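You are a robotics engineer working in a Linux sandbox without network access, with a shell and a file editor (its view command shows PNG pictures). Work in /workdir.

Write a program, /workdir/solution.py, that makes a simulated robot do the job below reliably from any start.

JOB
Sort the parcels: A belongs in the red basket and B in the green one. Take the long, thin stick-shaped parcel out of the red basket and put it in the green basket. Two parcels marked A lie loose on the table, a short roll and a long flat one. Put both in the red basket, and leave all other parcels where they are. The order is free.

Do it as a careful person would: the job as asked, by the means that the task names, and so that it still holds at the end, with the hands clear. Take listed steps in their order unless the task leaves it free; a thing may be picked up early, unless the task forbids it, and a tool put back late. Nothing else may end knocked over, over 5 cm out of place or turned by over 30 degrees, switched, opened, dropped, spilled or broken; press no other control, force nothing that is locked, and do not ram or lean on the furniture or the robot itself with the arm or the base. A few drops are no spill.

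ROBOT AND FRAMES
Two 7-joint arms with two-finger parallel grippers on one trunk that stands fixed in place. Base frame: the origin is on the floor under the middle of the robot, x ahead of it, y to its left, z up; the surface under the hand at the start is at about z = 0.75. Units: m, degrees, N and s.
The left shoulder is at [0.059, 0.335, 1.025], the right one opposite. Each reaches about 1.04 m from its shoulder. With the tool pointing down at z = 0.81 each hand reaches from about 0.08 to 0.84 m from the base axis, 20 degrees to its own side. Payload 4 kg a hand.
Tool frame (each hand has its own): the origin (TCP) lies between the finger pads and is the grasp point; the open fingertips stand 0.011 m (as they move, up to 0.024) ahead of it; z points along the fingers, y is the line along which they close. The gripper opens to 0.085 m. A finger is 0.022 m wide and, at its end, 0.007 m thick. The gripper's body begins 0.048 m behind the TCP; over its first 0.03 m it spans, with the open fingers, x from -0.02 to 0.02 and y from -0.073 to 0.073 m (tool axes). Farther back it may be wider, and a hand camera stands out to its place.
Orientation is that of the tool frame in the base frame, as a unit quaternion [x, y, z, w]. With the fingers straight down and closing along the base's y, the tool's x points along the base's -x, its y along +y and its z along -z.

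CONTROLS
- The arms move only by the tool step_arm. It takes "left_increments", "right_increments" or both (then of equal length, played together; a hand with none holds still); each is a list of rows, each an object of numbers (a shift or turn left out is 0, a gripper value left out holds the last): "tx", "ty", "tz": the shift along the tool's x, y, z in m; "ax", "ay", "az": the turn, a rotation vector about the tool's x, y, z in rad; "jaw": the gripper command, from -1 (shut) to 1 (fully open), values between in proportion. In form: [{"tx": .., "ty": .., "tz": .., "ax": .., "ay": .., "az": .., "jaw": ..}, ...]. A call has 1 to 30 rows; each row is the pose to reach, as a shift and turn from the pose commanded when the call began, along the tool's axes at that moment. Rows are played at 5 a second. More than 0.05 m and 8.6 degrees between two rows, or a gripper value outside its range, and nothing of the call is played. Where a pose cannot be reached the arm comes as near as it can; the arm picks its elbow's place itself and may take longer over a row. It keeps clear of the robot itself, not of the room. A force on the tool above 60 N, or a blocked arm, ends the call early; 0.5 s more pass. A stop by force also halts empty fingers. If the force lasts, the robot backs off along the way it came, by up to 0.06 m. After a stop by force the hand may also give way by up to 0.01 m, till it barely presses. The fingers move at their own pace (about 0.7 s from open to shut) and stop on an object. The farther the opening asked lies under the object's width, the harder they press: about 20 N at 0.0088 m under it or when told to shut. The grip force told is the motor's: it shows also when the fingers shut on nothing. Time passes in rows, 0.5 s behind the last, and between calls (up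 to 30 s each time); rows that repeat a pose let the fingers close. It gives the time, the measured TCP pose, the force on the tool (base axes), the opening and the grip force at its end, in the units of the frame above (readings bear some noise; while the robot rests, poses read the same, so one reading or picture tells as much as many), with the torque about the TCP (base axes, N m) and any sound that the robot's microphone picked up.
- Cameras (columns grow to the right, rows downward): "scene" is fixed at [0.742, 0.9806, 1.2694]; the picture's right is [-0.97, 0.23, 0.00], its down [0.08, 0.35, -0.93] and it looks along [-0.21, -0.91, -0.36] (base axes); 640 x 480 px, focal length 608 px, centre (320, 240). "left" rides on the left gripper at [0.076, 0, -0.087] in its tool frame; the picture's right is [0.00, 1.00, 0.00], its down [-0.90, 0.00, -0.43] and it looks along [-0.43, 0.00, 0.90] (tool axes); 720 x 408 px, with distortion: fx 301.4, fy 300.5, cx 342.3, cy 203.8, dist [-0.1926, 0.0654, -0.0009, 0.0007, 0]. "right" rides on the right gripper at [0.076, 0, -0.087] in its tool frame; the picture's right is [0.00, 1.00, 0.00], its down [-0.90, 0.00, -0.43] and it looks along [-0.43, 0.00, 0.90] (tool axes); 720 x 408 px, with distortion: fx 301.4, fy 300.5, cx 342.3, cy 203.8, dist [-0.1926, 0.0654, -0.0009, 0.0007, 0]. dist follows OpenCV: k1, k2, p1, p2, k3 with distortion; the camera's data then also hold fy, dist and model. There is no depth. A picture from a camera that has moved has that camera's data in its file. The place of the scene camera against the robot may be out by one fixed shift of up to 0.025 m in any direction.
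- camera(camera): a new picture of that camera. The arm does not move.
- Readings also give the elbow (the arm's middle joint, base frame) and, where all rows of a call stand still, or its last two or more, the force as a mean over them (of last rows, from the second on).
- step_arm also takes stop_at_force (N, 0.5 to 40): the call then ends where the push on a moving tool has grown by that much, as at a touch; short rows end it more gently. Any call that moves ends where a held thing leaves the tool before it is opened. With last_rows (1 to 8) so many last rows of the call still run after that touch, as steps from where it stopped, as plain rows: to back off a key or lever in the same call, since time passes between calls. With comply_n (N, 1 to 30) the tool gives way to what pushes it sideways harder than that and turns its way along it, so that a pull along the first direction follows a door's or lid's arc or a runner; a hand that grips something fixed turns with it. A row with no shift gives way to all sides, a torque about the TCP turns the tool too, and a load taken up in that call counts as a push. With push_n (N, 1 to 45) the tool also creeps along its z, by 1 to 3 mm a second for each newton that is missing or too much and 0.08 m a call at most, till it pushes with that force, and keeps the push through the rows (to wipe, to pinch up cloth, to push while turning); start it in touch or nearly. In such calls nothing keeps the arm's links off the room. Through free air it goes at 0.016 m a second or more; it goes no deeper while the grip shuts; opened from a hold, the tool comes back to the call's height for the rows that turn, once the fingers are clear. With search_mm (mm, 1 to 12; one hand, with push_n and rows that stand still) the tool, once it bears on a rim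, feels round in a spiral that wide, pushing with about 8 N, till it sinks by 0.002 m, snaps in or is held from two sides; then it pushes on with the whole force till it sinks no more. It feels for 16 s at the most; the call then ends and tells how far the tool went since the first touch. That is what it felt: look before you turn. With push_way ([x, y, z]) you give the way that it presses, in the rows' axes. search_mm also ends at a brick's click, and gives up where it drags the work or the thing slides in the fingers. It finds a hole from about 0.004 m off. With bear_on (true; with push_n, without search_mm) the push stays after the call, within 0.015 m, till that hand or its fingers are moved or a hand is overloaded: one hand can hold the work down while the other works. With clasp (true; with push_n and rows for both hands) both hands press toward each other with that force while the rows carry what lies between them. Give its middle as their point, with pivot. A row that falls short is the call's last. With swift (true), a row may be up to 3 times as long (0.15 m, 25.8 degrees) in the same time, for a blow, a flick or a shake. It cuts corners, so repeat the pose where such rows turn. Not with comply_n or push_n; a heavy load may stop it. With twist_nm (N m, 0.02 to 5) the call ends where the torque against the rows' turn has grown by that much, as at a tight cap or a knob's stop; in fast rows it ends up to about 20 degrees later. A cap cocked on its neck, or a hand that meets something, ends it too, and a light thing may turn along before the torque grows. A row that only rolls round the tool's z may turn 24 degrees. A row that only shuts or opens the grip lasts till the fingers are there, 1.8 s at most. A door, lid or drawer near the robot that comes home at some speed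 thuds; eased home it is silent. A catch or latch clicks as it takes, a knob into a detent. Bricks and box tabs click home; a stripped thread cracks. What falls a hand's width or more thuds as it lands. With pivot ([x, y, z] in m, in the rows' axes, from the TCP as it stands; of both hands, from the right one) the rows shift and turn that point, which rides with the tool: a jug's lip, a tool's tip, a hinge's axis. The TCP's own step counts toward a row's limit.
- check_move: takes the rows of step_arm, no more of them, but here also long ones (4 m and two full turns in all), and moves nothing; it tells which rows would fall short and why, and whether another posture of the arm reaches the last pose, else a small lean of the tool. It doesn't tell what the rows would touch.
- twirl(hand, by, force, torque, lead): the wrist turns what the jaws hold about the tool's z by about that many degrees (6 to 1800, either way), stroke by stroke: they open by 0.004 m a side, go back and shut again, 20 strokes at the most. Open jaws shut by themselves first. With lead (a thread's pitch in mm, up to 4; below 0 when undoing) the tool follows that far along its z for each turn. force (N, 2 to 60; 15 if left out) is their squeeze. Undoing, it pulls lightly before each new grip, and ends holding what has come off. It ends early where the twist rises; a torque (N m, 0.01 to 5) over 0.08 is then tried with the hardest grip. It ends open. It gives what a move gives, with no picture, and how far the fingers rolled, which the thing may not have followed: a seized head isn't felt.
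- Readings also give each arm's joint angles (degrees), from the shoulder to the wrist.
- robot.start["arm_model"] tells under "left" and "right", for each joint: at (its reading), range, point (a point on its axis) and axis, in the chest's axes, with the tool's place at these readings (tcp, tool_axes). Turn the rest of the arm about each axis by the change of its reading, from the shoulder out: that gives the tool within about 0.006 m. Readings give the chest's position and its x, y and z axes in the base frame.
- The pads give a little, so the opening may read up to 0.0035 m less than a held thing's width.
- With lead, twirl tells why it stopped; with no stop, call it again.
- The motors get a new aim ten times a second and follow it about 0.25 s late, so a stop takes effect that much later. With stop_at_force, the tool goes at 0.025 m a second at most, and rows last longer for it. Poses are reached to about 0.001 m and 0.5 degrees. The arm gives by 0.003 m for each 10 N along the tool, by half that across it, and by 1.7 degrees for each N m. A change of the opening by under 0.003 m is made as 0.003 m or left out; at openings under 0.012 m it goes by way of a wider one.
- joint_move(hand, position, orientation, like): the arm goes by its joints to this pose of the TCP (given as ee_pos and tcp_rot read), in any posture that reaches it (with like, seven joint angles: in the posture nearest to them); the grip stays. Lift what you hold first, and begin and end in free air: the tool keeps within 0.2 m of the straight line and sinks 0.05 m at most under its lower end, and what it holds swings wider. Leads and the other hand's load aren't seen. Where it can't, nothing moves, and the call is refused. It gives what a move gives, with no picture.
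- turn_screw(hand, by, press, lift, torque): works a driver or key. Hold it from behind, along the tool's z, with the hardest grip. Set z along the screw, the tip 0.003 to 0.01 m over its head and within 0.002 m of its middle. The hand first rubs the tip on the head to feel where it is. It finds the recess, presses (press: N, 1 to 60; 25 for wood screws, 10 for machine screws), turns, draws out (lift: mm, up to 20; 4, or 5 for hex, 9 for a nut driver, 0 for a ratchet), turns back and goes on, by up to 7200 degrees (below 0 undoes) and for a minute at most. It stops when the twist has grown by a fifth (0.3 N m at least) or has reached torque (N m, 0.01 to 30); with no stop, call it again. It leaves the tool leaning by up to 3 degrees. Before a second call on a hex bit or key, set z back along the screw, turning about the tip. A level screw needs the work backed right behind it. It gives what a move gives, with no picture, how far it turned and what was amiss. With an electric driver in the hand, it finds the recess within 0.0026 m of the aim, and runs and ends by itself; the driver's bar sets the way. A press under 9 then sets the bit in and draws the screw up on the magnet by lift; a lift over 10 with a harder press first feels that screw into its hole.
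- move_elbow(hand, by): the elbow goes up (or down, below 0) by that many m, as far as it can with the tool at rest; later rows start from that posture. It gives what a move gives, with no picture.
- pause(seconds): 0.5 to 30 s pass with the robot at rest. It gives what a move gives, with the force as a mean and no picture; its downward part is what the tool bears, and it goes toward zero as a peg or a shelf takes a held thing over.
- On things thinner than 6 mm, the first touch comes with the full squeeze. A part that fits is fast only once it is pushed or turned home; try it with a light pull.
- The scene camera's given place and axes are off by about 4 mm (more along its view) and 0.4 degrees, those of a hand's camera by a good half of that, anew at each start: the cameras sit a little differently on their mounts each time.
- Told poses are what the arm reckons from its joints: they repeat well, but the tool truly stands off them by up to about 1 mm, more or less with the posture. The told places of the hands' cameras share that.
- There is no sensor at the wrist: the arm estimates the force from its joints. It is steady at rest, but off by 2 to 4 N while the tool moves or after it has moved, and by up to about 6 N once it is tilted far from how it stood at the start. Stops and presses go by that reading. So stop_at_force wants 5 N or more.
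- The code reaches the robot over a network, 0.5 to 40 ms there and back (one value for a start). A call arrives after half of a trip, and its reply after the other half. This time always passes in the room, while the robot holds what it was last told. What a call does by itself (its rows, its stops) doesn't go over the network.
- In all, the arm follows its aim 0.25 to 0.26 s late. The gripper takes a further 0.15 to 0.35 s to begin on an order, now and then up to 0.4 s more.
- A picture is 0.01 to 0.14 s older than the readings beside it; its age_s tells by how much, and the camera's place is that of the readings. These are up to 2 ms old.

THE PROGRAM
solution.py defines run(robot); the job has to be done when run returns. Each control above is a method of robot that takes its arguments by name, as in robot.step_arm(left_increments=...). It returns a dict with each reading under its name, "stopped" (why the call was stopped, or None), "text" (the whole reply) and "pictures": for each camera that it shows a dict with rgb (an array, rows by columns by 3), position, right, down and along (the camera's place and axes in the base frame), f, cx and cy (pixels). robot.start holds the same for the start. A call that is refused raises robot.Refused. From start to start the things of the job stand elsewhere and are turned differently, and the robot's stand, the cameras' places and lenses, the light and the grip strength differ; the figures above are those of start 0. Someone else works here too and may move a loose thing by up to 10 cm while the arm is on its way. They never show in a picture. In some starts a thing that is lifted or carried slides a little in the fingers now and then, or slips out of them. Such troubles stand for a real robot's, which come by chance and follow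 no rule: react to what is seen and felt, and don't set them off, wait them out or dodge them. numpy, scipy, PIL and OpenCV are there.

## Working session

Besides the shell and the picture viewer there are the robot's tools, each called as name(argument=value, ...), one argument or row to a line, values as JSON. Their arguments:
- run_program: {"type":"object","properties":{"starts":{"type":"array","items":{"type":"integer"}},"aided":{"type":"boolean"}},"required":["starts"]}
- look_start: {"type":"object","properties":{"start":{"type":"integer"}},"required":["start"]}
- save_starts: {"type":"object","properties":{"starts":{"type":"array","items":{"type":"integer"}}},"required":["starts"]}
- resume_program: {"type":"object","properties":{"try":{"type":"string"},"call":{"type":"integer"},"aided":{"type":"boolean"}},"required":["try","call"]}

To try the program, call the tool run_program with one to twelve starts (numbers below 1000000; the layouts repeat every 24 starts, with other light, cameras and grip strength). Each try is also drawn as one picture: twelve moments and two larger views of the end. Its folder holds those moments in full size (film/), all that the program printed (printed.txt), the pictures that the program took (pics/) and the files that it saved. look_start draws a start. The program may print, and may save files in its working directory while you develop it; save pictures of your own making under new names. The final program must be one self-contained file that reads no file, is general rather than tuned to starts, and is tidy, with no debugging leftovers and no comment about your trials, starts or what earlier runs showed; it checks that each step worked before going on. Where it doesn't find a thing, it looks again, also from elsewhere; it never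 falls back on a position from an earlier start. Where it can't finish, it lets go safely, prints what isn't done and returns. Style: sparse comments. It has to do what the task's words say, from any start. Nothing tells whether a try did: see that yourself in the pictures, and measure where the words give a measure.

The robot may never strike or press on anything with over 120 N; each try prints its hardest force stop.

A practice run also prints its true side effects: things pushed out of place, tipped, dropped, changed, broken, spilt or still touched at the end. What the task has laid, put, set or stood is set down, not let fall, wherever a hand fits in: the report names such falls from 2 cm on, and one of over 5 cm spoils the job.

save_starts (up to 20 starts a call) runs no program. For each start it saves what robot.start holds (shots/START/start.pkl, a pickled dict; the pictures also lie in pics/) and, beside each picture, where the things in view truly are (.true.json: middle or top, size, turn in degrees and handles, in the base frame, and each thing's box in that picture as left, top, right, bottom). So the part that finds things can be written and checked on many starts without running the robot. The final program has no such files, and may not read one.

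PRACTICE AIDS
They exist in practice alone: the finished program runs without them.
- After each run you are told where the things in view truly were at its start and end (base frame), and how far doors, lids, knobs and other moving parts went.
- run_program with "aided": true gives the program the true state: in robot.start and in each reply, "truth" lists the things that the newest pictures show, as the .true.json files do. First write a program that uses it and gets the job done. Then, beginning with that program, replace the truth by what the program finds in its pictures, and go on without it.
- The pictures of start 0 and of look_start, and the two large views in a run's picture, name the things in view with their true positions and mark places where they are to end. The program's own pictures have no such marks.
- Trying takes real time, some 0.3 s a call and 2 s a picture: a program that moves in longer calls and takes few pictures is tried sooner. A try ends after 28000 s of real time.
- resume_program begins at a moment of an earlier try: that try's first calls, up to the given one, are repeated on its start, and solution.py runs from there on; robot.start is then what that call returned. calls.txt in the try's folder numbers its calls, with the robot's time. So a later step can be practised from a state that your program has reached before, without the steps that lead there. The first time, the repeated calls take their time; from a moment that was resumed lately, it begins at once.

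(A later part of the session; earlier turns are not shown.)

View /workdir/runs/007_start0/film.png

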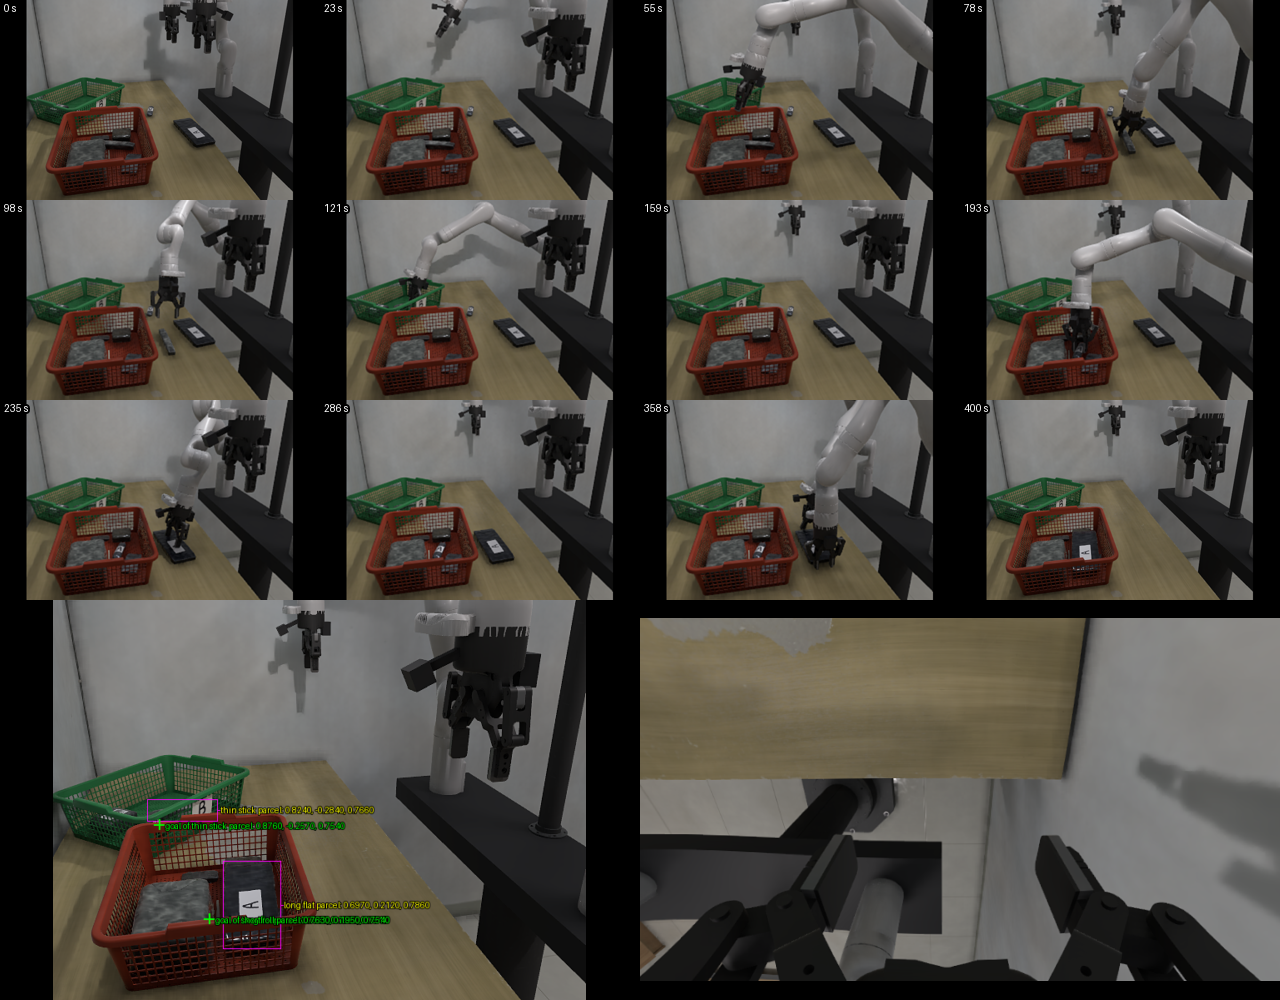

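```bash
cd /workdir; sed -n 1,420p dev/main.py
```

```text
"""Sort three parcels into two baskets.

The stick and the roll are taken with one hand. The flat parcel is wider than the jaws, so it
is slid square to the red basket and carried between both hands. Poses are 4x4 matrices in the
base frame; lengths are in m and angles in rad.
"""
import itertools
from collections import Counter, namedtuple

import cv2
import numpy as np
from scipy.spatial.transform import Rotation

HANDS = ("left", "right")
OTHER = {"left": "right", "right": "left"}
SIDE = {"left": 1, "right": -1}
DEG = np.pi / 180
X, Y, Z = np.eye(3)

TABLE = 0.75
FLOOR = TABLE + 0.004
RIM = TABLE + 0.12
TRAVEL = RIM + 0.065
FLAT_TRAVEL = RIM + 0.035
CLASP_FORCE = 15
ATTEMPTS = 12
SIZE = {
    "stick": np.array([0.183, 0.029, 0.024]),
    "roll": np.array([0.107, 0.029, 0.022]),
    "flat": np.array([0.227, 0.091, 0.020]),
}
OUTLINE = {"stick": (0.181, 0.027), "roll": (0.101, 0.028), "flat": (0.227, 0.090), "basket": (0.385, 0.308)}
HOME = {"stick": "green", "roll": "red", "flat": "red"}
FLOOR_HALF = np.array([0.163, 0.125])
WALL_FLARE = 0.016
RIM_REACH = 0.034

SHOULDER = {hand: np.array([0.06, 0.333 * SIDE[hand], 1.025]) for hand in HANDS}
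UPPER_ARM, FOREARM, WRIST_TO_TCP = 0.421, 0.314, 0.31
CAMERA = np.array([0.076, 0.0, -0.087])
OPEN = 0.085

CELL, LAYER, LAYERS = 0.002, 0.005, 28
CORNER = np.array([0.1, -0.95])
CELLS = (600, 950)
SCAN_STEPS = np.array([(0, 0, 0), (0, 0.05, 0), (0.045, 0, 0), (0, -0.05, 0), (-0.045, 0, 0)])


class Setback(Exception):
    """A step did not work; the scene has to be looked at anew."""


# Geometry

def spin(vector):
    return Rotation.from_rotvec(vector).as_matrix()


def pose(position=(0, 0, 0), axes=np.eye(3)):
    position = np.asarray(position, float)
    result = np.zeros(position.shape[:-1] + (4, 4))
    result[..., :3, :3], result[..., :3, 3], result[..., 3, 3] = axes, position, 1
    return result


def shifted(frame, by):
    return pose(by) @ frame


def at_height(frame, z):
    result = frame.copy()
    result[..., 2, 3] = z
    return result


def apply(frame, points):
    return points @ frame[..., :3, :3].swapaxes(-1, -2) + frame[..., None, :3, 3]


def local(frame, points):
    return (points - frame[:3, 3]) @ frame[:3, :3]


def wrap(angle, period=2 * np.pi):
    return (angle + period / 2) % period - period / 2


def bearing(vector):
    return np.arctan2(vector[..., 1], vector[..., 0])


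def span(vector):
    return np.hypot(vector[..., 0], vector[..., 1])


def downward(yaw=0.0, pitch=0.0, roll=0.0):
    """Tool axes with the camera toward yaw and the fingers pitched toward it."""
    return spin(yaw * Z) @ spin(roll * X) @ spin(-pitch * Y) @ np.diag([1, -1, -1])


def lean_and_yaw(axes):
    normal = np.cross(-Z, axes[:, 2])
    sine = np.linalg.norm(normal)
    lean = normal * np.arctan2(sine, -axes[2, 2]) / max(sine, 1e-9)
    return lean, bearing(spin(-lean) @ axes[:, 0])


def lattice(xs, ys, z=0.0):
    x, y = np.meshgrid(xs, ys, indexing="ij")
    return np.dstack([x, y, np.full_like(x, z)])


def spread(low, high, step):
    return np.linspace(low, high, max(2, int(np.ceil(abs(high - low) / step)) + 1))


def underside(name):
    half = SIZE[name] / 2
    return lattice(spread(-half[0], half[0], 0.01), spread(-half[1], half[1], 0.015), -half[2]).reshape(-1, 3)


def covers(frame, name, points, margin):
    """Which points lie over or under a parcel."""
    level = pose(frame[:3, 3], spin(bearing(frame[:3, 0]) * Z))
    half = SIZE[name][:2] / 2 * [span(frame[:3, 0]), 1] + margin
    return (np.abs(local(level, points)[..., :2]) <= half).all(-1)


def beyond_floor(basket, points):
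    """Level distance of points from a basket's floor, below 0 inside."""
    over = np.abs(local(basket, points)[..., :2]) - FLOOR_HALF
    return span(np.maximum(over, 0)) + np.minimum(over.max(-1), 0)


def aligned(frame, like):
    return frame if frame[:3, 0] @ like[:3, 0] >= 0 else frame @ pose(axes=spin(np.pi * Z))


def mismatch(first, second, length):
    """How far the ends of a thing lie apart in two of its poses."""
    ends = np.array([X, -X]) * length / 2
    return span(apply(first, ends) - apply(aligned(second, first), ends)).max()


GRID = lattice(*(CORNER[k] + CELL * np.arange(CELLS[k]) for k in range(2)), TABLE)
READY = {hand: pose([0.46, 0.29 * SIDE[hand], 1.13], downward(0, 10 * DEG)) for hand in HANDS}
PARKED = {hand: pose([0.44, 0.47 * SIDE[hand], 1.1], downward()) for hand in HANDS}


def cell_of(points):
    return tuple(np.clip(np.rint((points[..., k] - CORNER[k]) / CELL).astype(int), 0, CELLS[k] - 1) for k in range(2))


def disc(cells):
    return cv2.getStructuringElement(cv2.MORPH_ELLIPSE, (cells, cells))


def distance_to(mask):
    return np.minimum(cv2.distanceTransform((~mask).astype(np.uint8), cv2.DIST_L2, 5) * CELL, 1.0)


# The robot's shape and reach

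def tip_reach(opening):
    return np.sqrt(0.0572 ** 2 - (opening / 2 - 0.006) ** 2) - 0.0331


def finger_sections(opening):
    """Cross sections (z, half width along x, inner y, outer y) from a fingertip back to the palm."""
    tip, inner = tip_reach(opening), opening / 2
    return np.array([
        (tip, 0.011, inner, inner + 0.008),
        (tip - 0.015, 0.011, inner, inner + 0.013),
        (tip - 0.035, 0.014, inner, inner + 0.018),
        (tip - 0.048, 0.019, inner, inner + 0.031),
        (-0.068, 0.02, 0.008, max(0.064, inner + 0.03)),
    ])


def hand_points(opening):
    sections = np.vstack([finger_sections(opening), (-0.088, 0.022, 0, 0.062), (-0.097, 0.038, 0, 0.04),
                          (-0.2, 0.04, 0, 0.035)])
    points = []
    for first, second in zip(sections, sections[1:]):
        for z, half, inner, outer in np.linspace(first, second, int((first[0] - second[0]) / 0.009) + 1, False):
            points += [(x, y, z) for x in (-half, half) for y in (inner, (inner + outer) / 2, outer)] + [(0, outer, z)]
    points += [(x, 0.016, z) for x in (-0.056, 0.068, 0.096) for z in (-0.078, -0.09, -0.102, -0.114)]
    points += [(0.075, y, -0.13) for y in (0.015, 0.045)]
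    return np.vstack([points, np.array(points) * [1, -1, 1]])


def posture(hand, frames):
    """Joint angles (degrees) with the elbow up, and the distance from shoulder to wrist."""
    wrist = frames[..., :3, 3] - WRIST_TO_TCP * frames[..., :3, 2] - SHOULDER[hand]
    stretch, turn = np.linalg.norm(wrist, axis=-1), bearing(wrist)
    elbow = np.arccos(np.clip((stretch ** 2 - UPPER_ARM ** 2 - FOREARM ** 2) / (2 * UPPER_ARM * FOREARM), -1, 1))
    raised = np.arctan2(FOREARM * np.sin(elbow), UPPER_ARM + FOREARM * np.cos(elbow))
    shoulder = np.arctan2(span(wrist), wrist[..., 2]) - raised
    forearm = spin(turn[..., None] * Z) @ spin((shoulder + elbow)[..., None] * Y)
    rest = forearm.swapaxes(-1, -2) @ frames[..., :3, :3]
    twist, bend = bearing(rest[..., 2]), np.arccos(np.clip(rest[..., 2, 2], -1, 1))
    roll = np.arctan2(-rest[..., 2, 1], rest[..., 2, 0])
    flipped = np.abs(twist) > np.pi / 2
    twist, bend, roll = wrap(twist + flipped * np.pi), np.where(flipped, -bend, bend), wrap(roll + flipped * np.pi)
    side = SIDE[hand]
    return np.stack([-side * turn, shoulder, 0 * turn, elbow, side * twist, bend, side * roll], -1) / DEG, stretch


def toward_limit(value, easy, limit):
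    """A cost that is 0 up to easy, 1 at the limit and infinite beyond it."""
    part = np.maximum((value - easy) / (limit - easy), 0)
    return np.where(part > 1, np.inf, part ** 2)


def strain(hand, frames):
    """The cost of tool poses to an arm; infinite out of its reach or by the other, parked arm."""
    angles, stretch = posture(hand, frames)
    turn, _, _, elbow, twist, bend, roll = np.moveaxis(angles, -1, 0)
    # At a nearly straight wrist the elbow's swing stands in for the forearm's twist.
    needed = twist * ramp(np.abs(bend), 15, 40)
    roll = wrap(roll + twist - needed, 360)
    return (toward_limit(stretch, 0.685, 0.724) + toward_limit(elbow, 132, 142) + toward_limit(np.abs(turn), 60, 85)
            + toward_limit(np.abs(needed), 50, 95) + toward_limit(bend, 100, 112) + 1.5 * ramp(bend, 25, 0)
            + toward_limit(np.abs(roll), 100, 155) + toward_limit(-SIDE[hand] * frames[..., 1, 3], 0.15, 0.24))


# Pictures

def project(picture, points):
    offset = points - picture["position"]
    depth = np.maximum(offset @ picture["along"], 0.01)
    x, y = offset @ picture["right"] / depth, offset @ picture["down"] / depth
    k1, k2, p1, p2, k3 = picture.get("dist", np.zeros(5))
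    r2 = x * x + y * y
    capped = np.minimum(r2, 4.0)
    scale = 1 + capped * (k1 + capped * (k2 + capped * k3))
    u = picture["f"] * (x * scale + 2 * p1 * x * y + p2 * (r2 + 2 * x * x)) + picture["cx"]
    v = picture.get("fy", picture["f"]) * (y * scale + p1 * (r2 + 2 * y * y) + 2 * p2 * x * y) + picture["cy"]
    return np.clip(np.stack([u, v], -1), -5000, 5000).astype(np.float32)


def lookup(image, pixels):
    return cv2.remap(image, pixels, None, cv2.INTER_LINEAR, borderValue=(np.nan,) * 4)


def seen_mean(values, axis=0):
    values = np.asarray(values)
    count = np.isfinite(values).sum(axis)
    return np.where(count > 0, np.nansum(values, axis) / np.maximum(count, 1), np.nan).astype(np.float32)


def ramp(values, low, high):
    return np.clip((values - low) / (high - low), 0, 1)


def log_colour(picture):
    return np.log(cv2.GaussianBlur(np.asarray(picture["rgb"], np.float32), (0, 0), 0.8) + 12)


def wood_tint(pictures):
    """The table's log red/green and green/blue ratios, as this camera renders them."""
    points = lattice(np.arange(0.42, 0.9, 0.01), np.arange(-0.6, 0.6, 0.01), TABLE)
    tints = np.vstack([-np.diff(lookup(log_colour(p), project(p, points))).reshape(-1, 2) for p in pictures])
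    wooden = tints[(np.abs(tints[:, 0] - 0.1) < 0.25) & (tints[:, 1] > 0.1)]
    if len(wooden) < 100:
        raise Setback("the table is not in view")
    return np.median(wooden, 0)


class View:
    """A hand camera's picture as maps of colour classes, NaN where the hand or its load hides the scene."""

    def __init__(self, picture, tool, opening, tint, load=None):
        self.picture = picture
        colour = log_colour(picture)
        redder, yellower = np.moveaxis(-np.diff(colour) - tint, -1, 0)
        red, green = ramp(redder, 0.12, 0.4), ramp(0.6 * yellower - redder, 0.08, 0.34)
        grey = ramp(-redder - yellower, 0.12, 0.34) * (1 - green) * (1 - red)
        shade = colour.mean(2)
        self.maps = {
            "red": red,
            "green": green,
            "grey": grey,
            "wood": (np.abs(redder) < 0.1) & (np.abs(yellower) < 0.14),
            "light": colour[..., 2],
            "parcel": grey - colour.max(2),
            "texture": np.dstack([2 * (shade - cv2.GaussianBlur(shade, (0, 0), 4)), redder, yellower]),
        }
        rings = np.array([[(x, y, z) for x in (-half, half) for y in (inner, outer)]
                          for z, half, inner, outer in finger_sections(opening)])
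        solids = [rings[k:k + 2].reshape(-1, 3) * [1, side, 1] for k in range(len(rings) - 1) for side in (1, -1)]
        solids.append(lattice([-0.02, 0.02], [-0.04, 0.04], -0.054).reshape(-1, 3))
        hidden = np.zeros(shade.shape, np.uint8)
        for solid in solids + ([] if load is None else [load]):
            hull = cv2.convexHull(project(self.picture, apply(tool, solid)).astype(np.int32))
            cv2.fillConvexPoly(hidden, hull, 1)
        hidden = cv2.dilate(hidden, disc(15)) > 0
        for key, values in self.maps.items():
            self.maps[key] = values.astype(np.float32)
            self.maps[key][hidden] = np.nan

    def sample(self, key, points):
        return lookup(self.maps[key], project(self.picture, points))


def field(views, key):
    return lambda points: seen_mean([view.sample(key, points) for view in views])


def match_outline(level, fill, outline, middle, radius, step):
    """The best pose of a rectangle at whose four sides `level` drops, and its score from 0 to 1."""
    cells = int((radius + outline[0] / 2) / step) + 6
    steps = np.arange(-cells, cells + 1) * step
    offsets = lattice(steps, steps)
    images = [np.asarray(source(middle + offsets), np.float32) for source in (level, fill)]
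    length, width = (side / step for side in outline)
    best = (-1.0, None)
    for yaw in spread(0, np.pi, min(6 / length, 7.5 * DEG))[:-1]:
        turn = cv2.getRotationMatrix2D((cells, cells), -yaw / DEG, 1)
        height, inside = (cv2.warpAffine(image, turn, image.shape, borderValue=np.nan) for image in images)
        score = cv2.blur(np.nan_to_num(inside, nan=0.5), (int(width * 0.35) * 2 + 1, int(length * 0.45) * 2 + 1))
        for axis, reach, window, least, power in ((1, width, (1, int(length * 0.45) * 2 + 1), 0.0, 0.5),
                                                  (0, length, (int(width * 0.3) * 2 + 1, 1), 0.12, 0.25)):
            drop = np.roll(height, 2, axis) - np.roll(height, -2, axis)
            for sign in (1, -1):
                edge = cv2.blur(np.nan_to_num(ramp(sign * drop, 0.05, 0.6), nan=0.3), window)
                score *= np.maximum(np.roll(edge, -sign * round(reach / 2), axis), least) ** power
        score = cv2.GaussianBlur(score, (3, 3), 0) * (span(offsets) <= radius)
        peak = np.unravel_index(score.argmax(), score.shape)
        if score[peak] > best[0]:
            best = (float(score[peak]), pose(middle + spin(yaw * Z) @ offsets[peak], spin(yaw * Z)))
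    return best


def refine_outline(level, outline, frame, reach=0.008):
    """Move a rectangle onto the steepest drops of `level` near its sides."""
    across = np.linspace(-reach, reach, 33)
    for _ in range(4):
        rows, misses = [np.diag([0.05, 0.05, 0.002])], [np.zeros(3)]
        for axis, sign, half in itertools.product((0, 1), (1, -1), (1, -1)):
            normal, tangent = (X, Y)[axis] * sign, (Y, X)[axis] * half
            along = np.linspace(0.19, 0.38, 16) * outline[1 - axis]
            edge = normal * outline[axis] / 2 + along[:, None] * tangent
            profile = seen_mean(level(apply(frame, edge[:, None] + across[:, None] * normal)))
            drop = np.maximum(np.nan_to_num(profile[:-4] - profile[4:]), 0)
            weight = min(drop.max() / 0.2, 1) ** 2 * np.isfinite(profile).all()
            rows.append(weight * np.array([[*normal[:2], np.cross(edge.mean(0), normal)[2]]]))
            misses.append([weight * (drop ** 4 @ across[2:-2]) / (np.sum(drop ** 4) + 1e-12)])
        dx, dy, turn = np.linalg.lstsq(np.vstack(rows), np.concatenate(misses), rcond=None)[0]
        frame = pose(apply(frame, np.array([[dx, dy, 0]]))[0], spin(turn * Z) @ frame[:3, :3])
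    return frame


def rough_basket(views, colour):
    points = GRID[::4, ::4] + 0.07 * Z
    mask = cv2.blur(np.nan_to_num(field(views, colour)(points)), (5, 5)) > 0.25
    count, labels, stats, _ = cv2.connectedComponentsWithStats(mask.astype(np.uint8))
    if count < 2 or stats[1:, cv2.CC_STAT_AREA].max() < 200:
        return None
    return points[labels == 1 + stats[1:, cv2.CC_STAT_AREA].argmax()].mean(0)


def find_basket(views, colour, near):
    level = field(views, colour)
    score, frame = match_outline(level, lambda points: np.ones(points.shape[:2]), OUTLINE["basket"],
                                 np.array([*near[:2], RIM - 0.008]), 0.14, 0.004)
    return refine_outline(level, OUTLINE["basket"], frame, 0.01) if score > 0.3 else None


def find_lying(views, name, near, radius, allowed):
    """Score and pose of a parcel whose middle is at the height of `near`."""
    level, grey = field(views, "parcel"), field(views, "grey")
    score, frame = match_outline(level, lambda points: np.where(allowed[cell_of(points)], grey(points), 0),
                                 OUTLINE[name], near, radius, 0.0028)
    return score, refine_outline(level, OUTLINE[name], frame)


def has_label(view, name, frame):
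    light = view.sample("light", apply(frame, underside(name)[None] * [0.9, 0.6, 0]))
    light = light[np.isfinite(light)]
    return light.size > 12 and np.ptp(np.percentile(light, [25, 88])) > 0.45


def stereo_heights(views, points):
    """Heights over the table at which the views agree, smoothed along rows and columns."""
    heights = np.arange(-0.006, 0.15, 0.003)
    costs = []
    for height in heights:
        samples = [view.sample("texture", points + height * Z) for view in views]
        pairs = np.array([np.minimum(np.abs(a - b).sum(2), 0.35) for a, b in itertools.combinations(samples, 2)])
        cost = (np.nansum(pairs, 0) + 0.045) / (np.isfinite(pairs).sum(0) + 0.3)
        costs.append(cv2.GaussianBlur(cost.astype(np.float32), (0, 0), 1.5))
    costs = np.dstack(costs)
    total = np.zeros_like(costs)
    for axis, direction in itertools.product((0, 1), (1, -1)):
        lines, sums = (np.moveaxis(volume, axis, 0)[::direction] for volume in (costs, total))
        path = np.zeros_like(lines[0])
        for line, summed in zip(lines, sums):
            path = path - path.min(1, keepdims=True)
            cheapest = np.minimum(path, 0.5)
            cheapest[:, 1:] = np.minimum(cheapest[:, 1:], path[:, :-1] + 0.04)
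            cheapest[:, :-1] = np.minimum(cheapest[:, :-1], path[:, 1:] + 0.04)
            path = line + cheapest
            summed += path
    return cv2.medianBlur(heights[total.argmin(2)].astype(np.float32), 5)


def parcel_heights(views, middle, baskets):
    """A map of how high parcels stand over the table around `middle`."""
    window = tuple(slice(max(index - 115, 0), index + 115) for index in cell_of(middle))
    points = GRID[window]
    heights = stereo_heights(views, points)
    surface = points + heights[..., None] * Z
    parcel = field(views, "grey")(surface) > 0.5
    for colour, basket in baskets.items():
        inside = beyond_floor(basket, points) < 0
        parcel[inside] = field(views, colour)(surface)[inside] < 0.5
    parcel = cv2.morphologyEx((parcel & (heights > 0.008)).astype(np.uint8), cv2.MORPH_OPEN, disc(7))
    result = np.zeros(CELLS, np.float32)
    result[window] = cv2.morphologyEx(heights * parcel, cv2.MORPH_OPEN, disc(7))
```

```bash
cd /workdir; sed -n 420,830p dev/main.py
```

```text
    result[window] = cv2.morphologyEx(heights * parcel, cv2.MORPH_OPEN, disc(7))
    return result


def find_ridge(views, heights, name, near, radius):
    """Score and pose of the stick or the roll in a height map, however it is propped up."""
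    ridge = ramp(heights - cv2.morphologyEx(heights, cv2.MORPH_OPEN, disc(23)), 0.004, 0.014)

    def level(points):
        return ridge[cell_of(points)]

    score, frame = match_outline(level, level, OUTLINE[name], near, radius, CELL)
    along = np.linspace(-0.42, 0.42, 24) * SIZE[name][0]
    tops = np.median(heights[cell_of(apply(frame, lattice(along, [-0.004, 0, 0.004])))], 1)
    slope = np.median((tops[12:] - tops[:12]) / (along[12:] - along[:12]))
    frame = at_height(frame, TABLE + np.median(tops - slope * along) - SIZE[name][2] / 2 * np.hypot(1, slope))
    frame = frame @ pose(axes=spin(-np.arctan(slope) * Y))
    return score, refine_outline(field(views, "parcel"), OUTLINE[name], frame, 0.006)


# Planning

Grip = namedtuple("Grip", "cost hand frame opening way kind")


class Obstacles:
    """Level distance to the nearest basket wall or parcel, in layers over the table."""

    def __init__(self, baskets, heights):
        self.layers = np.ones((LAYERS + 1, *CELLS), np.float32)
        beyond = np.min([beyond_floor(basket, GRID) for basket in baskets], 0)
        handles = np.any([(np.abs(local(basket, GRID)[..., :2]) < (0.204, 0.058)).all(-1) for basket in baskets], 0)
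        for k in range(LAYERS):
            z = TABLE + k * LAYER
            inner = WALL_FLARE * (z - TABLE) / (RIM - TABLE)
            within = (beyond < RIM_REACH) | handles if z > RIM - 0.024 else beyond < inner + 0.012
            self.layers[k] = distance_to((TABLE + heights > z + 0.002) | (within & (beyond > inner) & (z < RIM + 0.004)))

    def gap(self, frames, points, lifts=((0, 0, 0),)):
        placed, gaps = apply(frames, points), []
        for lift in lifts:
            moved = placed + lift
            layer = np.clip(((moved[..., 2] - TABLE) / LAYER).astype(int), 0, LAYERS)
            gaps.append(self.layers[(layer, *cell_of(moved))].min(-1))
        return np.min(gaps, 0)


def way_out(way=Z):
    return np.outer([0, 0.025, 0.05, 0.075, 0.1], way)


def crowding(gap, roomy=0.016):
    return 3 * toward_limit(-gap, -roomy, -0.0015)


def strain_with_lift(hand, frames):
    return strain(hand, frames) + strain(hand, at_height(frames, TRAVEL))


def cheapest(costs, surcharge, bound=np.inf, batch=150):
    """Minimise costs + surcharge(indices), working out the surcharge only where it can matter."""
    best, order = None, np.argsort(costs)
    for start in range(0, len(order), batch):
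        chosen = order[start:start + batch]
        chosen = chosen[costs[chosen] < bound]
        if not len(chosen):
            break
        totals = costs[chosen] + surcharge(chosen)
        if totals.min() < bound:
            bound, best = totals.min(), chosen[totals.argmin()]
    return bound, best


def reaching_down(axes, through, lowest, opening):
    """The tool pose whose axis runs through a point and whose fingertips end at height `lowest`."""
    corners = lattice([-0.011, 0.011], [-opening / 2 - 0.007, opening / 2 + 0.007], tip_reach(opening))
    depth = (lowest - through[2] - (corners @ axes[2]).min()) / axes[2, 2]
    return pose(through + depth * axes[:, 2], axes)


def grasp_options(name, parcel, obstacles, walled):
    """One-handed grips across the stick or the roll, in its own frame: the best for each hand and lean."""
    length, width, height = SIZE[name]
    offsets = np.linspace(-0.27, 0.27, 11) * length
    shapes = {opening: hand_points(opening) for opening in (0.042, 0.048, 0.056, 0.066)}
    best = {}
    for flip, pitch, roll, opening in itertools.product((0, 180), (-32, -22, -11, 0, 11, 20, 28, 35, 42),
                                                        (0, -7, 7, -13, 13), shapes):
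        axes = downward(flip * DEG, pitch * DEG, roll * DEG)
        closing = 0 if roll else tip_reach(width) - tip_reach(opening)
        middle = reaching_down(axes, np.zeros(3), 0.003 + closing - height / 2, opening)
        if middle[:3, 3] @ axes[:, 2] + tip_reach(width) < 0:
            continue
        frames = shifted(middle, np.outer(offsets, X))
        tools = parcel @ frames
        way = Z if walled else -tools[0, :3, 2]
        if way[2] < 0.6 or tools[0, 2, 2] > -0.6:
            continue
        gap = np.minimum(obstacles.gap(tools, shapes[opening], way_out(way)), (opening - width) / 2)
        shared = crowding(gap) + (offsets / length / 0.2) ** 2 + (pitch / 38) ** 2 + (roll / 9) ** 2
        for hand in HANDS:
            costs = shared + strain(hand, tools) + strain(hand, at_height(shifted(tools, 0.1 * way), TRAVEL))
            kind, k = (name, hand, flip, pitch), costs.argmin()
            if costs[k] < (best[kind].cost if kind in best else np.inf):
                best[kind] = Grip(costs[k], hand, frames[k], opening, way, kind)
    return list(best.values())


def poses_at(points, yaws):
    return np.concatenate([pose(points.reshape(-1, 3), spin(yaw * Z)) for yaw in yaws])


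def basket_spots(name, basket, obstacles):
    points = apply(at_height(basket, FLOOR + SIZE[name][2] / 2),
                   lattice(spread(-0.14, 0.14, 0.008), spread(-0.104, 0.104, 0.008)))
    spots = poses_at(points, np.arange(0, 360, 10) * DEG)
    costs = crowding(obstacles.gap(spots, underside(name)) - 0.004, 0.022)
    return spots[np.isfinite(costs)], costs[np.isfinite(costs)]


def relay_spots(name, taker, bare, obstacles):
    """Places on the bare table from which the hand `taker` can take a parcel on."""
    points = lattice(spread(0.32, 0.74, 0.015), spread(-0.4, 0.4, 0.015), TABLE + SIZE[name][2] / 2)
    spots = poses_at(points[bare[cell_of(points)] > 0.03], np.arange(0, 360, 15) * DEG)
    outline = underside(name)
    costs = (crowding(obstacles.gap(spots, outline, way_out()[::4]) - 0.008, 0.05)
             + toward_limit(-bare[cell_of(apply(spots, outline))].min(-1), -0.05, -0.004))
    spots, costs = spots[np.isfinite(costs)], costs[np.isfinite(costs)]
    taking = [strain_with_lift(taker, spots @ pose(axes=downward(flip, 25 * DEG))) for flip in (0, np.pi)]
    costs = costs + np.min(taking, 0)
    return spots[np.isfinite(costs)], costs[np.isfinite(costs)]


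def plan_carry(name, parcel, grips, spots, spot_costs, obstacles, bound=np.inf):
    """The cheapest pair of grip and spot under `bound`, as (cost, pair or None)."""
    shape, best = hand_points(SIZE[name][1] + 0.014), None
    spot_costs = (spot_costs + span(spots[:, :3, 3] - parcel[:3, 3])
                  + 0.15 * np.abs(wrap(bearing(spots[:, :3, 0]) - bearing(parcel[:3, 0]))))
    for grip in sorted(grips, key=lambda grip: grip.cost):
        if grip.cost >= bound or not len(spots):
            break
        tools = spots @ grip.frame
        bound, k = cheapest(grip.cost + spot_costs + strain_with_lift(grip.hand, tools),
                            lambda some: crowding(obstacles.gap(tools[some], shape, way_out()[:3]), 0.02), bound)
        if k is not None:
            best = (grip, spots[k])
    return bound, best


def clasp_grips(left_lean, right_lean):
    """Two open fingers at the flat parcel's left end and a shut hand at its right: a three-point hold."""
    length, _, height = SIZE["flat"]
    grips = {}
    for hand, axes, thickness, opening in (
            ("left", spin(-left_lean * X) @ downward(np.pi), 0.011, 0.044 - 0.1 * left_lean),
            ("right", downward(-np.pi / 2, right_lean), 0.0125, 0.0)):
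        frame = reaching_down(axes, SIDE[hand] * (length / 2 + thickness) * X, 0.0025 - height / 2, opening)
        grips[hand] = Grip(0, hand, frame, opening, Z, "clasp")
    return grips


def clasp_tools(parcel, grips, apart=0.0, up=0.0):
    return {hand: parcel @ shifted(grip.frame, SIDE[hand] * apart * X + up * Z) for hand, grip in grips.items()}


def clasp_strain(spots, grips):
    return sum(strain(hand, tools) + strain(hand, shifted(tools, np.outer(FLAT_TRAVEL - spots[:, 2, 3], Z)))
               for hand, tools in clasp_tools(spots, grips).items())


def clasp_crowding(spots, grips, obstacles, apart):
    return sum(crowding(obstacles.gap(tools, hand_points(grips[hand].opening), way_out()))
               for hand, tools in clasp_tools(spots, grips, apart).items()) / 2


def plan_clasp(basket, obstacles):
    """The lowest berth in the basket to which both hands can bring the flat parcel, and their grips."""
    square = np.pi / 2 + wrap(bearing(basket[:3, 0]), np.pi / 2)
    points = apply(pose(basket[:3, 3], spin(square * Z)), lattice(spread(-0.04, 0.04, 0.005), spread(-0.08, 0.08, 0.004)))
    spots = poses_at(points, square + np.array([-20, -10, -3, 0, 3, 10, 20]) * DEG)
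    spots = np.concatenate([at_height(spots, TABLE + SIZE["flat"][2] / 2 + rest) for rest in np.arange(0.0055, 0.09, LAYER)])
    costs = crowding(obstacles.gap(spots, underside("flat")) - 0.002, 0.014) + 130 * (spots[:, 2, 3] - TABLE)
    spots, costs = spots[np.isfinite(costs)], costs[np.isfinite(costs)]
    bound, best = np.inf, None
    for left_lean, right_lean in itertools.product((0, 4, 7), (12, 18, 24, 29, 34)) if len(spots) else ():
        grips = clasp_grips(left_lean * DEG, right_lean * DEG)
        bound, k = cheapest(costs + (left_lean / 7) ** 2 + (right_lean / 40) ** 2 + clasp_strain(spots, grips),
                            lambda some: clasp_crowding(spots[some], grips, obstacles, 0.003), bound)
        if k is not None:
            best = (grips, spots[k])
    if best is None:
        raise Setback("no room in the basket that both hands can reach")
    return best


def staging_costs(spots, grips, obstacles, inset):
    """How well the flat parcel can be clasped and lifted at these places on the table."""
    return (clasp_strain(spots, grips) + clasp_crowding(spots, grips, obstacles, 0.012)
            + crowding(obstacles.gap(spots, underside("flat"), way_out()) - 0.008, 0.03)
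            + toward_limit(-inset[cell_of(spots[:, :3, 3])], -0.11, -0.05))


def slide_routes(parcel, goal):
    """Ways to slide a parcel to the goal: aside, round on the spot, and on."""
    turn = wrap(bearing(goal[:3, 0]) - bearing(parcel[:3, 0]), np.pi)
    detours = lattice(spread(-0.09, 0.09, 0.015), spread(-0.15, 0.15, 0.05)).reshape(-1, 3)
    for via, angle in itertools.product([goal[:3, 3], *(parcel[:3, 3] + detours)], (turn, turn - np.copysign(np.pi, turn))):
        turned = [pose(via, spin(part * angle * Z) @ parcel[:3, :3]) for part in np.linspace(0, 1, 9)]
        route = np.array([*pose(np.linspace(parcel[:3, 3], via, 4)[:-1], parcel[:3, :3]), *turned,
                          *pose(np.linspace(via, goal[:3, 3], 9)[1:], turned[-1][:3, :3])])
        yield 3 * span(np.diff(route[:, :3, 3], axis=0)).sum() + 0.3 * abs(angle), route, route[[3, 11, -1]]


def sliding_grips(name, offsets, lowest, kind, cost=0.0):
    """Open fingertips in line with a parcel's length, at these offsets across it."""
    opening = min(OPEN, SIZE[name][0] * 0.42)
    for hand, facing, pitch, offset in itertools.product(HANDS, (-90, 90), (0, -15, 15, 28, 40), offsets):
        frame = reaching_down(downward(facing * DEG, pitch * DEG), offset * Y + lowest * Z, lowest, opening)
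        yield Grip(cost + (pitch / 25) ** 2 + (offset / 0.025) ** 2, hand, frame, opening, None, kind)


def plan_slide(name, routes, grips, obstacles, inset, bound=np.inf):
    """The cheapest grip and stations for sliding a parcel, as (cost, pair or None)."""
    outline, shape, rated, best = underside(name), hand_points(grips[0].opening), [], None
    for cost, route, stations in routes:
        gaps, insets = obstacles.gap(route, outline), inset[cell_of(route[:, :3, 3])]
        # A parcel that starts near something may stay as near, but not come nearer.
        cost += crowding(gaps.min() + max(0.0, 0.012 - gaps[0]), 0.025)
        cost += toward_limit(-insets.min() - max(0.0, 0.045 - insets[0]), -0.08, -0.04)
        rated.append((cost + toward_limit(-insets[3:].min(), -0.09, -0.04), route, stations))
    for cost, route, stations in sorted(rated, key=lambda entry: entry[0]):
        for grip in grips:
            if cost + grip.cost >= bound:
                continue
            tools = route @ grip.frame
            facing = wrap(bearing(tools[:, :3, 0]) - bearing(tools[:, :3, 3] - SHOULDER[grip.hand]))
            total = cost + grip.cost + strain_with_lift(grip.hand, tools).max()
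            if total >= bound or np.abs(np.diff(facing)).max() > np.pi:
                continue
            way = max((Z, -tools[0, :3, 2]), key=lambda way: min(obstacles.gap(tools[0], shape, way_out(way)), 0.02))
            total += crowding(min(obstacles.gap(tools, shape).min(), obstacles.gap(tools[0], shape, way_out(way)),
                                  obstacles.gap(tools[-1], shape, way_out())), 0.02)
            if total < bound:
                bound, best = total, (grip._replace(way=way), stations)
    return bound, best


def viewpoint(hand, spot, height):
    """Cost and tool pose for looking at a spot from about `height` above it."""
    yaw, options = bearing(spot - SHOULDER[hand]), []
    for pitch, back in itertools.product((0, 10, 18, 26, 34, 42, 50), (0.0, 0.05, 0.1, 0.15)):
        axes = downward(yaw, pitch * DEG)
        camera = np.array([*spot[:2], TABLE + height]) - back * spin(yaw * Z) @ X
        tool = pose(camera - axes @ CAMERA, axes)
        off_centre = np.arctan2(back, height) / DEG - (pitch - 21)
        around = shifted(tool, SCAN_STEPS @ spin(yaw * Z).T)
        options.append((strain(hand, around).max() + (off_centre / 15) ** 2 + (back / 0.1) ** 2, tool))
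    return min(options, key=lambda option: option[0])


# Motion

class Arms:
    def __init__(self, robot):
        self.robot, self.state = robot, robot.start

    def tool(self, hand):
        return pose(self.state[f"{hand}_ee_pos"], Rotation.from_quat(self.state[f"{hand}_tcp_rot"]).as_matrix())

    def opening(self, hand):
        return min(self.state[f"{hand}_width"], OPEN)

    def force(self, hand):
        return np.array(self.state[f"{hand}_force"])

    def picture(self, hand):
        picture = self.robot.camera(camera=hand)["pictures"][hand]
        return dict(picture, **{key: np.asarray(picture[key], float) for key in ("position", "right", "down", "along")})

    def move(self, goals, jaws=None, step=0.04, turn=8, hold=1, **options):
        """Move in straight lines, turning the way that avoids the wrists' stops. Gives why it stopped, or None."""
        origins, courses, count = {hand: self.tool(hand) for hand in goals}, {}, 1
        for hand, goal in goals.items():
            ends = []
            for frame in (origins[hand], goal):
                (lean, yaw), ahead = lean_and_yaw(frame[:3, :3]), bearing(frame[:3, 3] - SHOULDER[hand])
                ends.append(np.r_[frame[:3, 3], lean, ahead + wrap(yaw - ahead)])
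            change = ends[1] - ends[0]
            courses[hand] = (ends[0], change)
            count = max(count, np.linalg.norm(change[:3]) / step, (np.linalg.norm(change[3:6]) + abs(change[6])) / DEG / turn)
        count = int(np.ceil(count))
        parts = np.minimum(np.arange(1, count + hold + 1) / count, 1)
        for first in range(0, len(parts), 30):
            increments = {}
            for hand, (start, change) in courses.items():
                jaw = {"jaw": float(np.clip(2 * jaws[hand] / OPEN - 1, -1, 1))} if jaws else {}
                frames = [pose(v[:3], spin(v[3:6]) @ downward(v[6])) for v in start + np.outer(parts[first:first + 30], change)]
                rows = [np.r_[row[:3, 3], Rotation.from_matrix(row[:3, :3]).as_rotvec()].tolist()
                        for row in np.linalg.inv(origins[hand]) @ frames]
                increments[f"{hand}_increments"] = [dict(zip(("tx", "ty", "tz", "ax", "ay", "az"), row), **jaw) for row in rows]
                origins[hand] = frames[-1]
            self.state = self.robot.step_arm(**increments, **options)
            if self.state["stopped"] or self.miss(origins) > 0.02:
                return self.state["stopped"] or "the arm fell short"
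        return None

    def miss(self, goals):
        """How far the hands are from their goals, a turn counting as its arc at 0.1 m."""
        probes = np.vstack([np.zeros(3), 0.1 * X, 0.1 * Y])
        return max(np.linalg.norm(apply(self.tool(hand), probes) - apply(goal, probes), axis=1).max()
                   for hand, goal in goals.items())

    def go(self, goals, jaws=None, **options):
        stopped = self.move(goals, jaws, **options)
        if stopped or self.miss(goals) > 0.008:
            raise Setback(stopped or "the arm fell short")

    def feel(self, goals, force=7):
        """Move slowly toward the goals until something is touched twice at the same place."""
        touched = None
        for _ in range(4):
            if not self.move(goals, step=0.005, stop_at_force=force) or self.miss(goals) < 0.002:
                break
            if touched and self.miss(touched) < 0.002:
                break
            touched = {hand: self.tool(hand) for hand in goals}

    def set_jaws(self, jaws):
        self.move({hand: self.tool(hand) for hand in jaws}, jaws, hold=5)

    def rise(self, hands, way=Z, **options):
        low = [hand for hand in hands if self.tool(hand)[2, 3] < TRAVEL - 0.005]
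        if low and way[2] < 0.99:
            self.go({hand: shifted(self.tool(hand), 0.1 * way) for hand in low}, hold=0, **options)
        if low:
            self.go({hand: at_height(self.tool(hand), TRAVEL) for hand in low}, **options)

    def straighten(self, hand, goal):
        """Go to a pose by the joints, into the posture with the elbow up."""
        target = {"hand": hand, "position": goal[:3, 3].tolist(),
                  "orientation": Rotation.from_matrix(goal[:3, :3]).as_quat().tolist()}
        for options in ({"like": posture(hand, goal)[0].tolist()}, {}):
            try:
                self.state = self.robot.joint_move(**target, **options)
                return
            except self.robot.Refused:
                continue

    def keep_posture(self, hand):
        tool = self.tool(hand)
        drift = np.abs(np.array(self.state[f"{hand}_joint angles"]) - posture(hand, tool)[0])
        if drift.max() > 45:
            self.go({hand: READY[hand]})
            self.straighten(hand, READY[hand])

    def park(self, hand):
        if self.miss({hand: PARKED[hand]}) > 0.02:
            self.rise([hand])
            self.go({hand: PARKED[hand]}, {hand: OPEN})
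            self.keep_posture(hand)
            if self.miss({hand: PARKED[hand]}) > 0.02:
                self.go({hand: PARKED[hand]})

    def travel(self, goals, jaws):
        """Bring empty hands to their goals above the baskets, with an idle arm out of the way."""
        for hand in set(HANDS) - set(goals):
            self.park(hand)
        self.rise(goals)
        self.go({hand: at_height(goal, max(goal[2, 3], TRAVEL)) for hand, goal in goals.items()}, jaws, hold=2)
        if any(abs(self.opening(hand) - jaws[hand]) > 0.004 for hand in goals):
            self.set_jaws(jaws)
        if self.miss(goals) > 0.005:
            self.go(goals, step=0.02, hold=2)


# The job

class Sorter:
    def __init__(self, robot):
        self.arms = Arms(robot)
        self.setbacks = (Setback, robot.Refused)
        self.tints, self.baskets, self.contents, self.parcels = {}, {}, {}, {}
        self.mapped, self.astray = set(), set()
        self.failures = Counter()
        self.inset = self.bare = self.near_table = None

    # Looking

    def view(self, hand, load=None):
        return View(self.arms.picture(hand), self.arms.tool(hand), self.arms.opening(hand), self.tints[hand], load)

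    def look(self, spot, height, steps=np.zeros((1, 3))):
        options = {hand: viewpoint(hand, spot, height) for hand in HANDS}
        hand = min(HANDS, key=lambda hand: options[hand][0] - 2 * SIDE[hand] * spot[1])
        cost, tool = options[hand]
        if not np.isfinite(cost):
            raise Setback("no hand can look there")
        self.arms.travel({hand: tool}, {hand: OPEN})
        views = [self.view(hand)]
        for step in steps[1:]:
            self.arms.go({hand: shifted(tool, spin(bearing(tool[:3, 0]) * Z) @ step)}, hold=2)
            views.append(self.view(hand))
        return views

    def overview(self, aside):
        """Pictures of the whole table from both hands."""
        shots = []
        for x, pitch in ((0.40, 20), (0.66, 34)):
            goals = {hand: pose([x, 0.29 * SIDE[hand] + aside, 1.12], downward(0, pitch * DEG)) for hand in HANDS}
            self.arms.travel(goals, dict.fromkeys(HANDS, OPEN))
            shots += [(hand, self.arms.picture(hand), self.arms.tool(hand)) for hand in HANDS]
```

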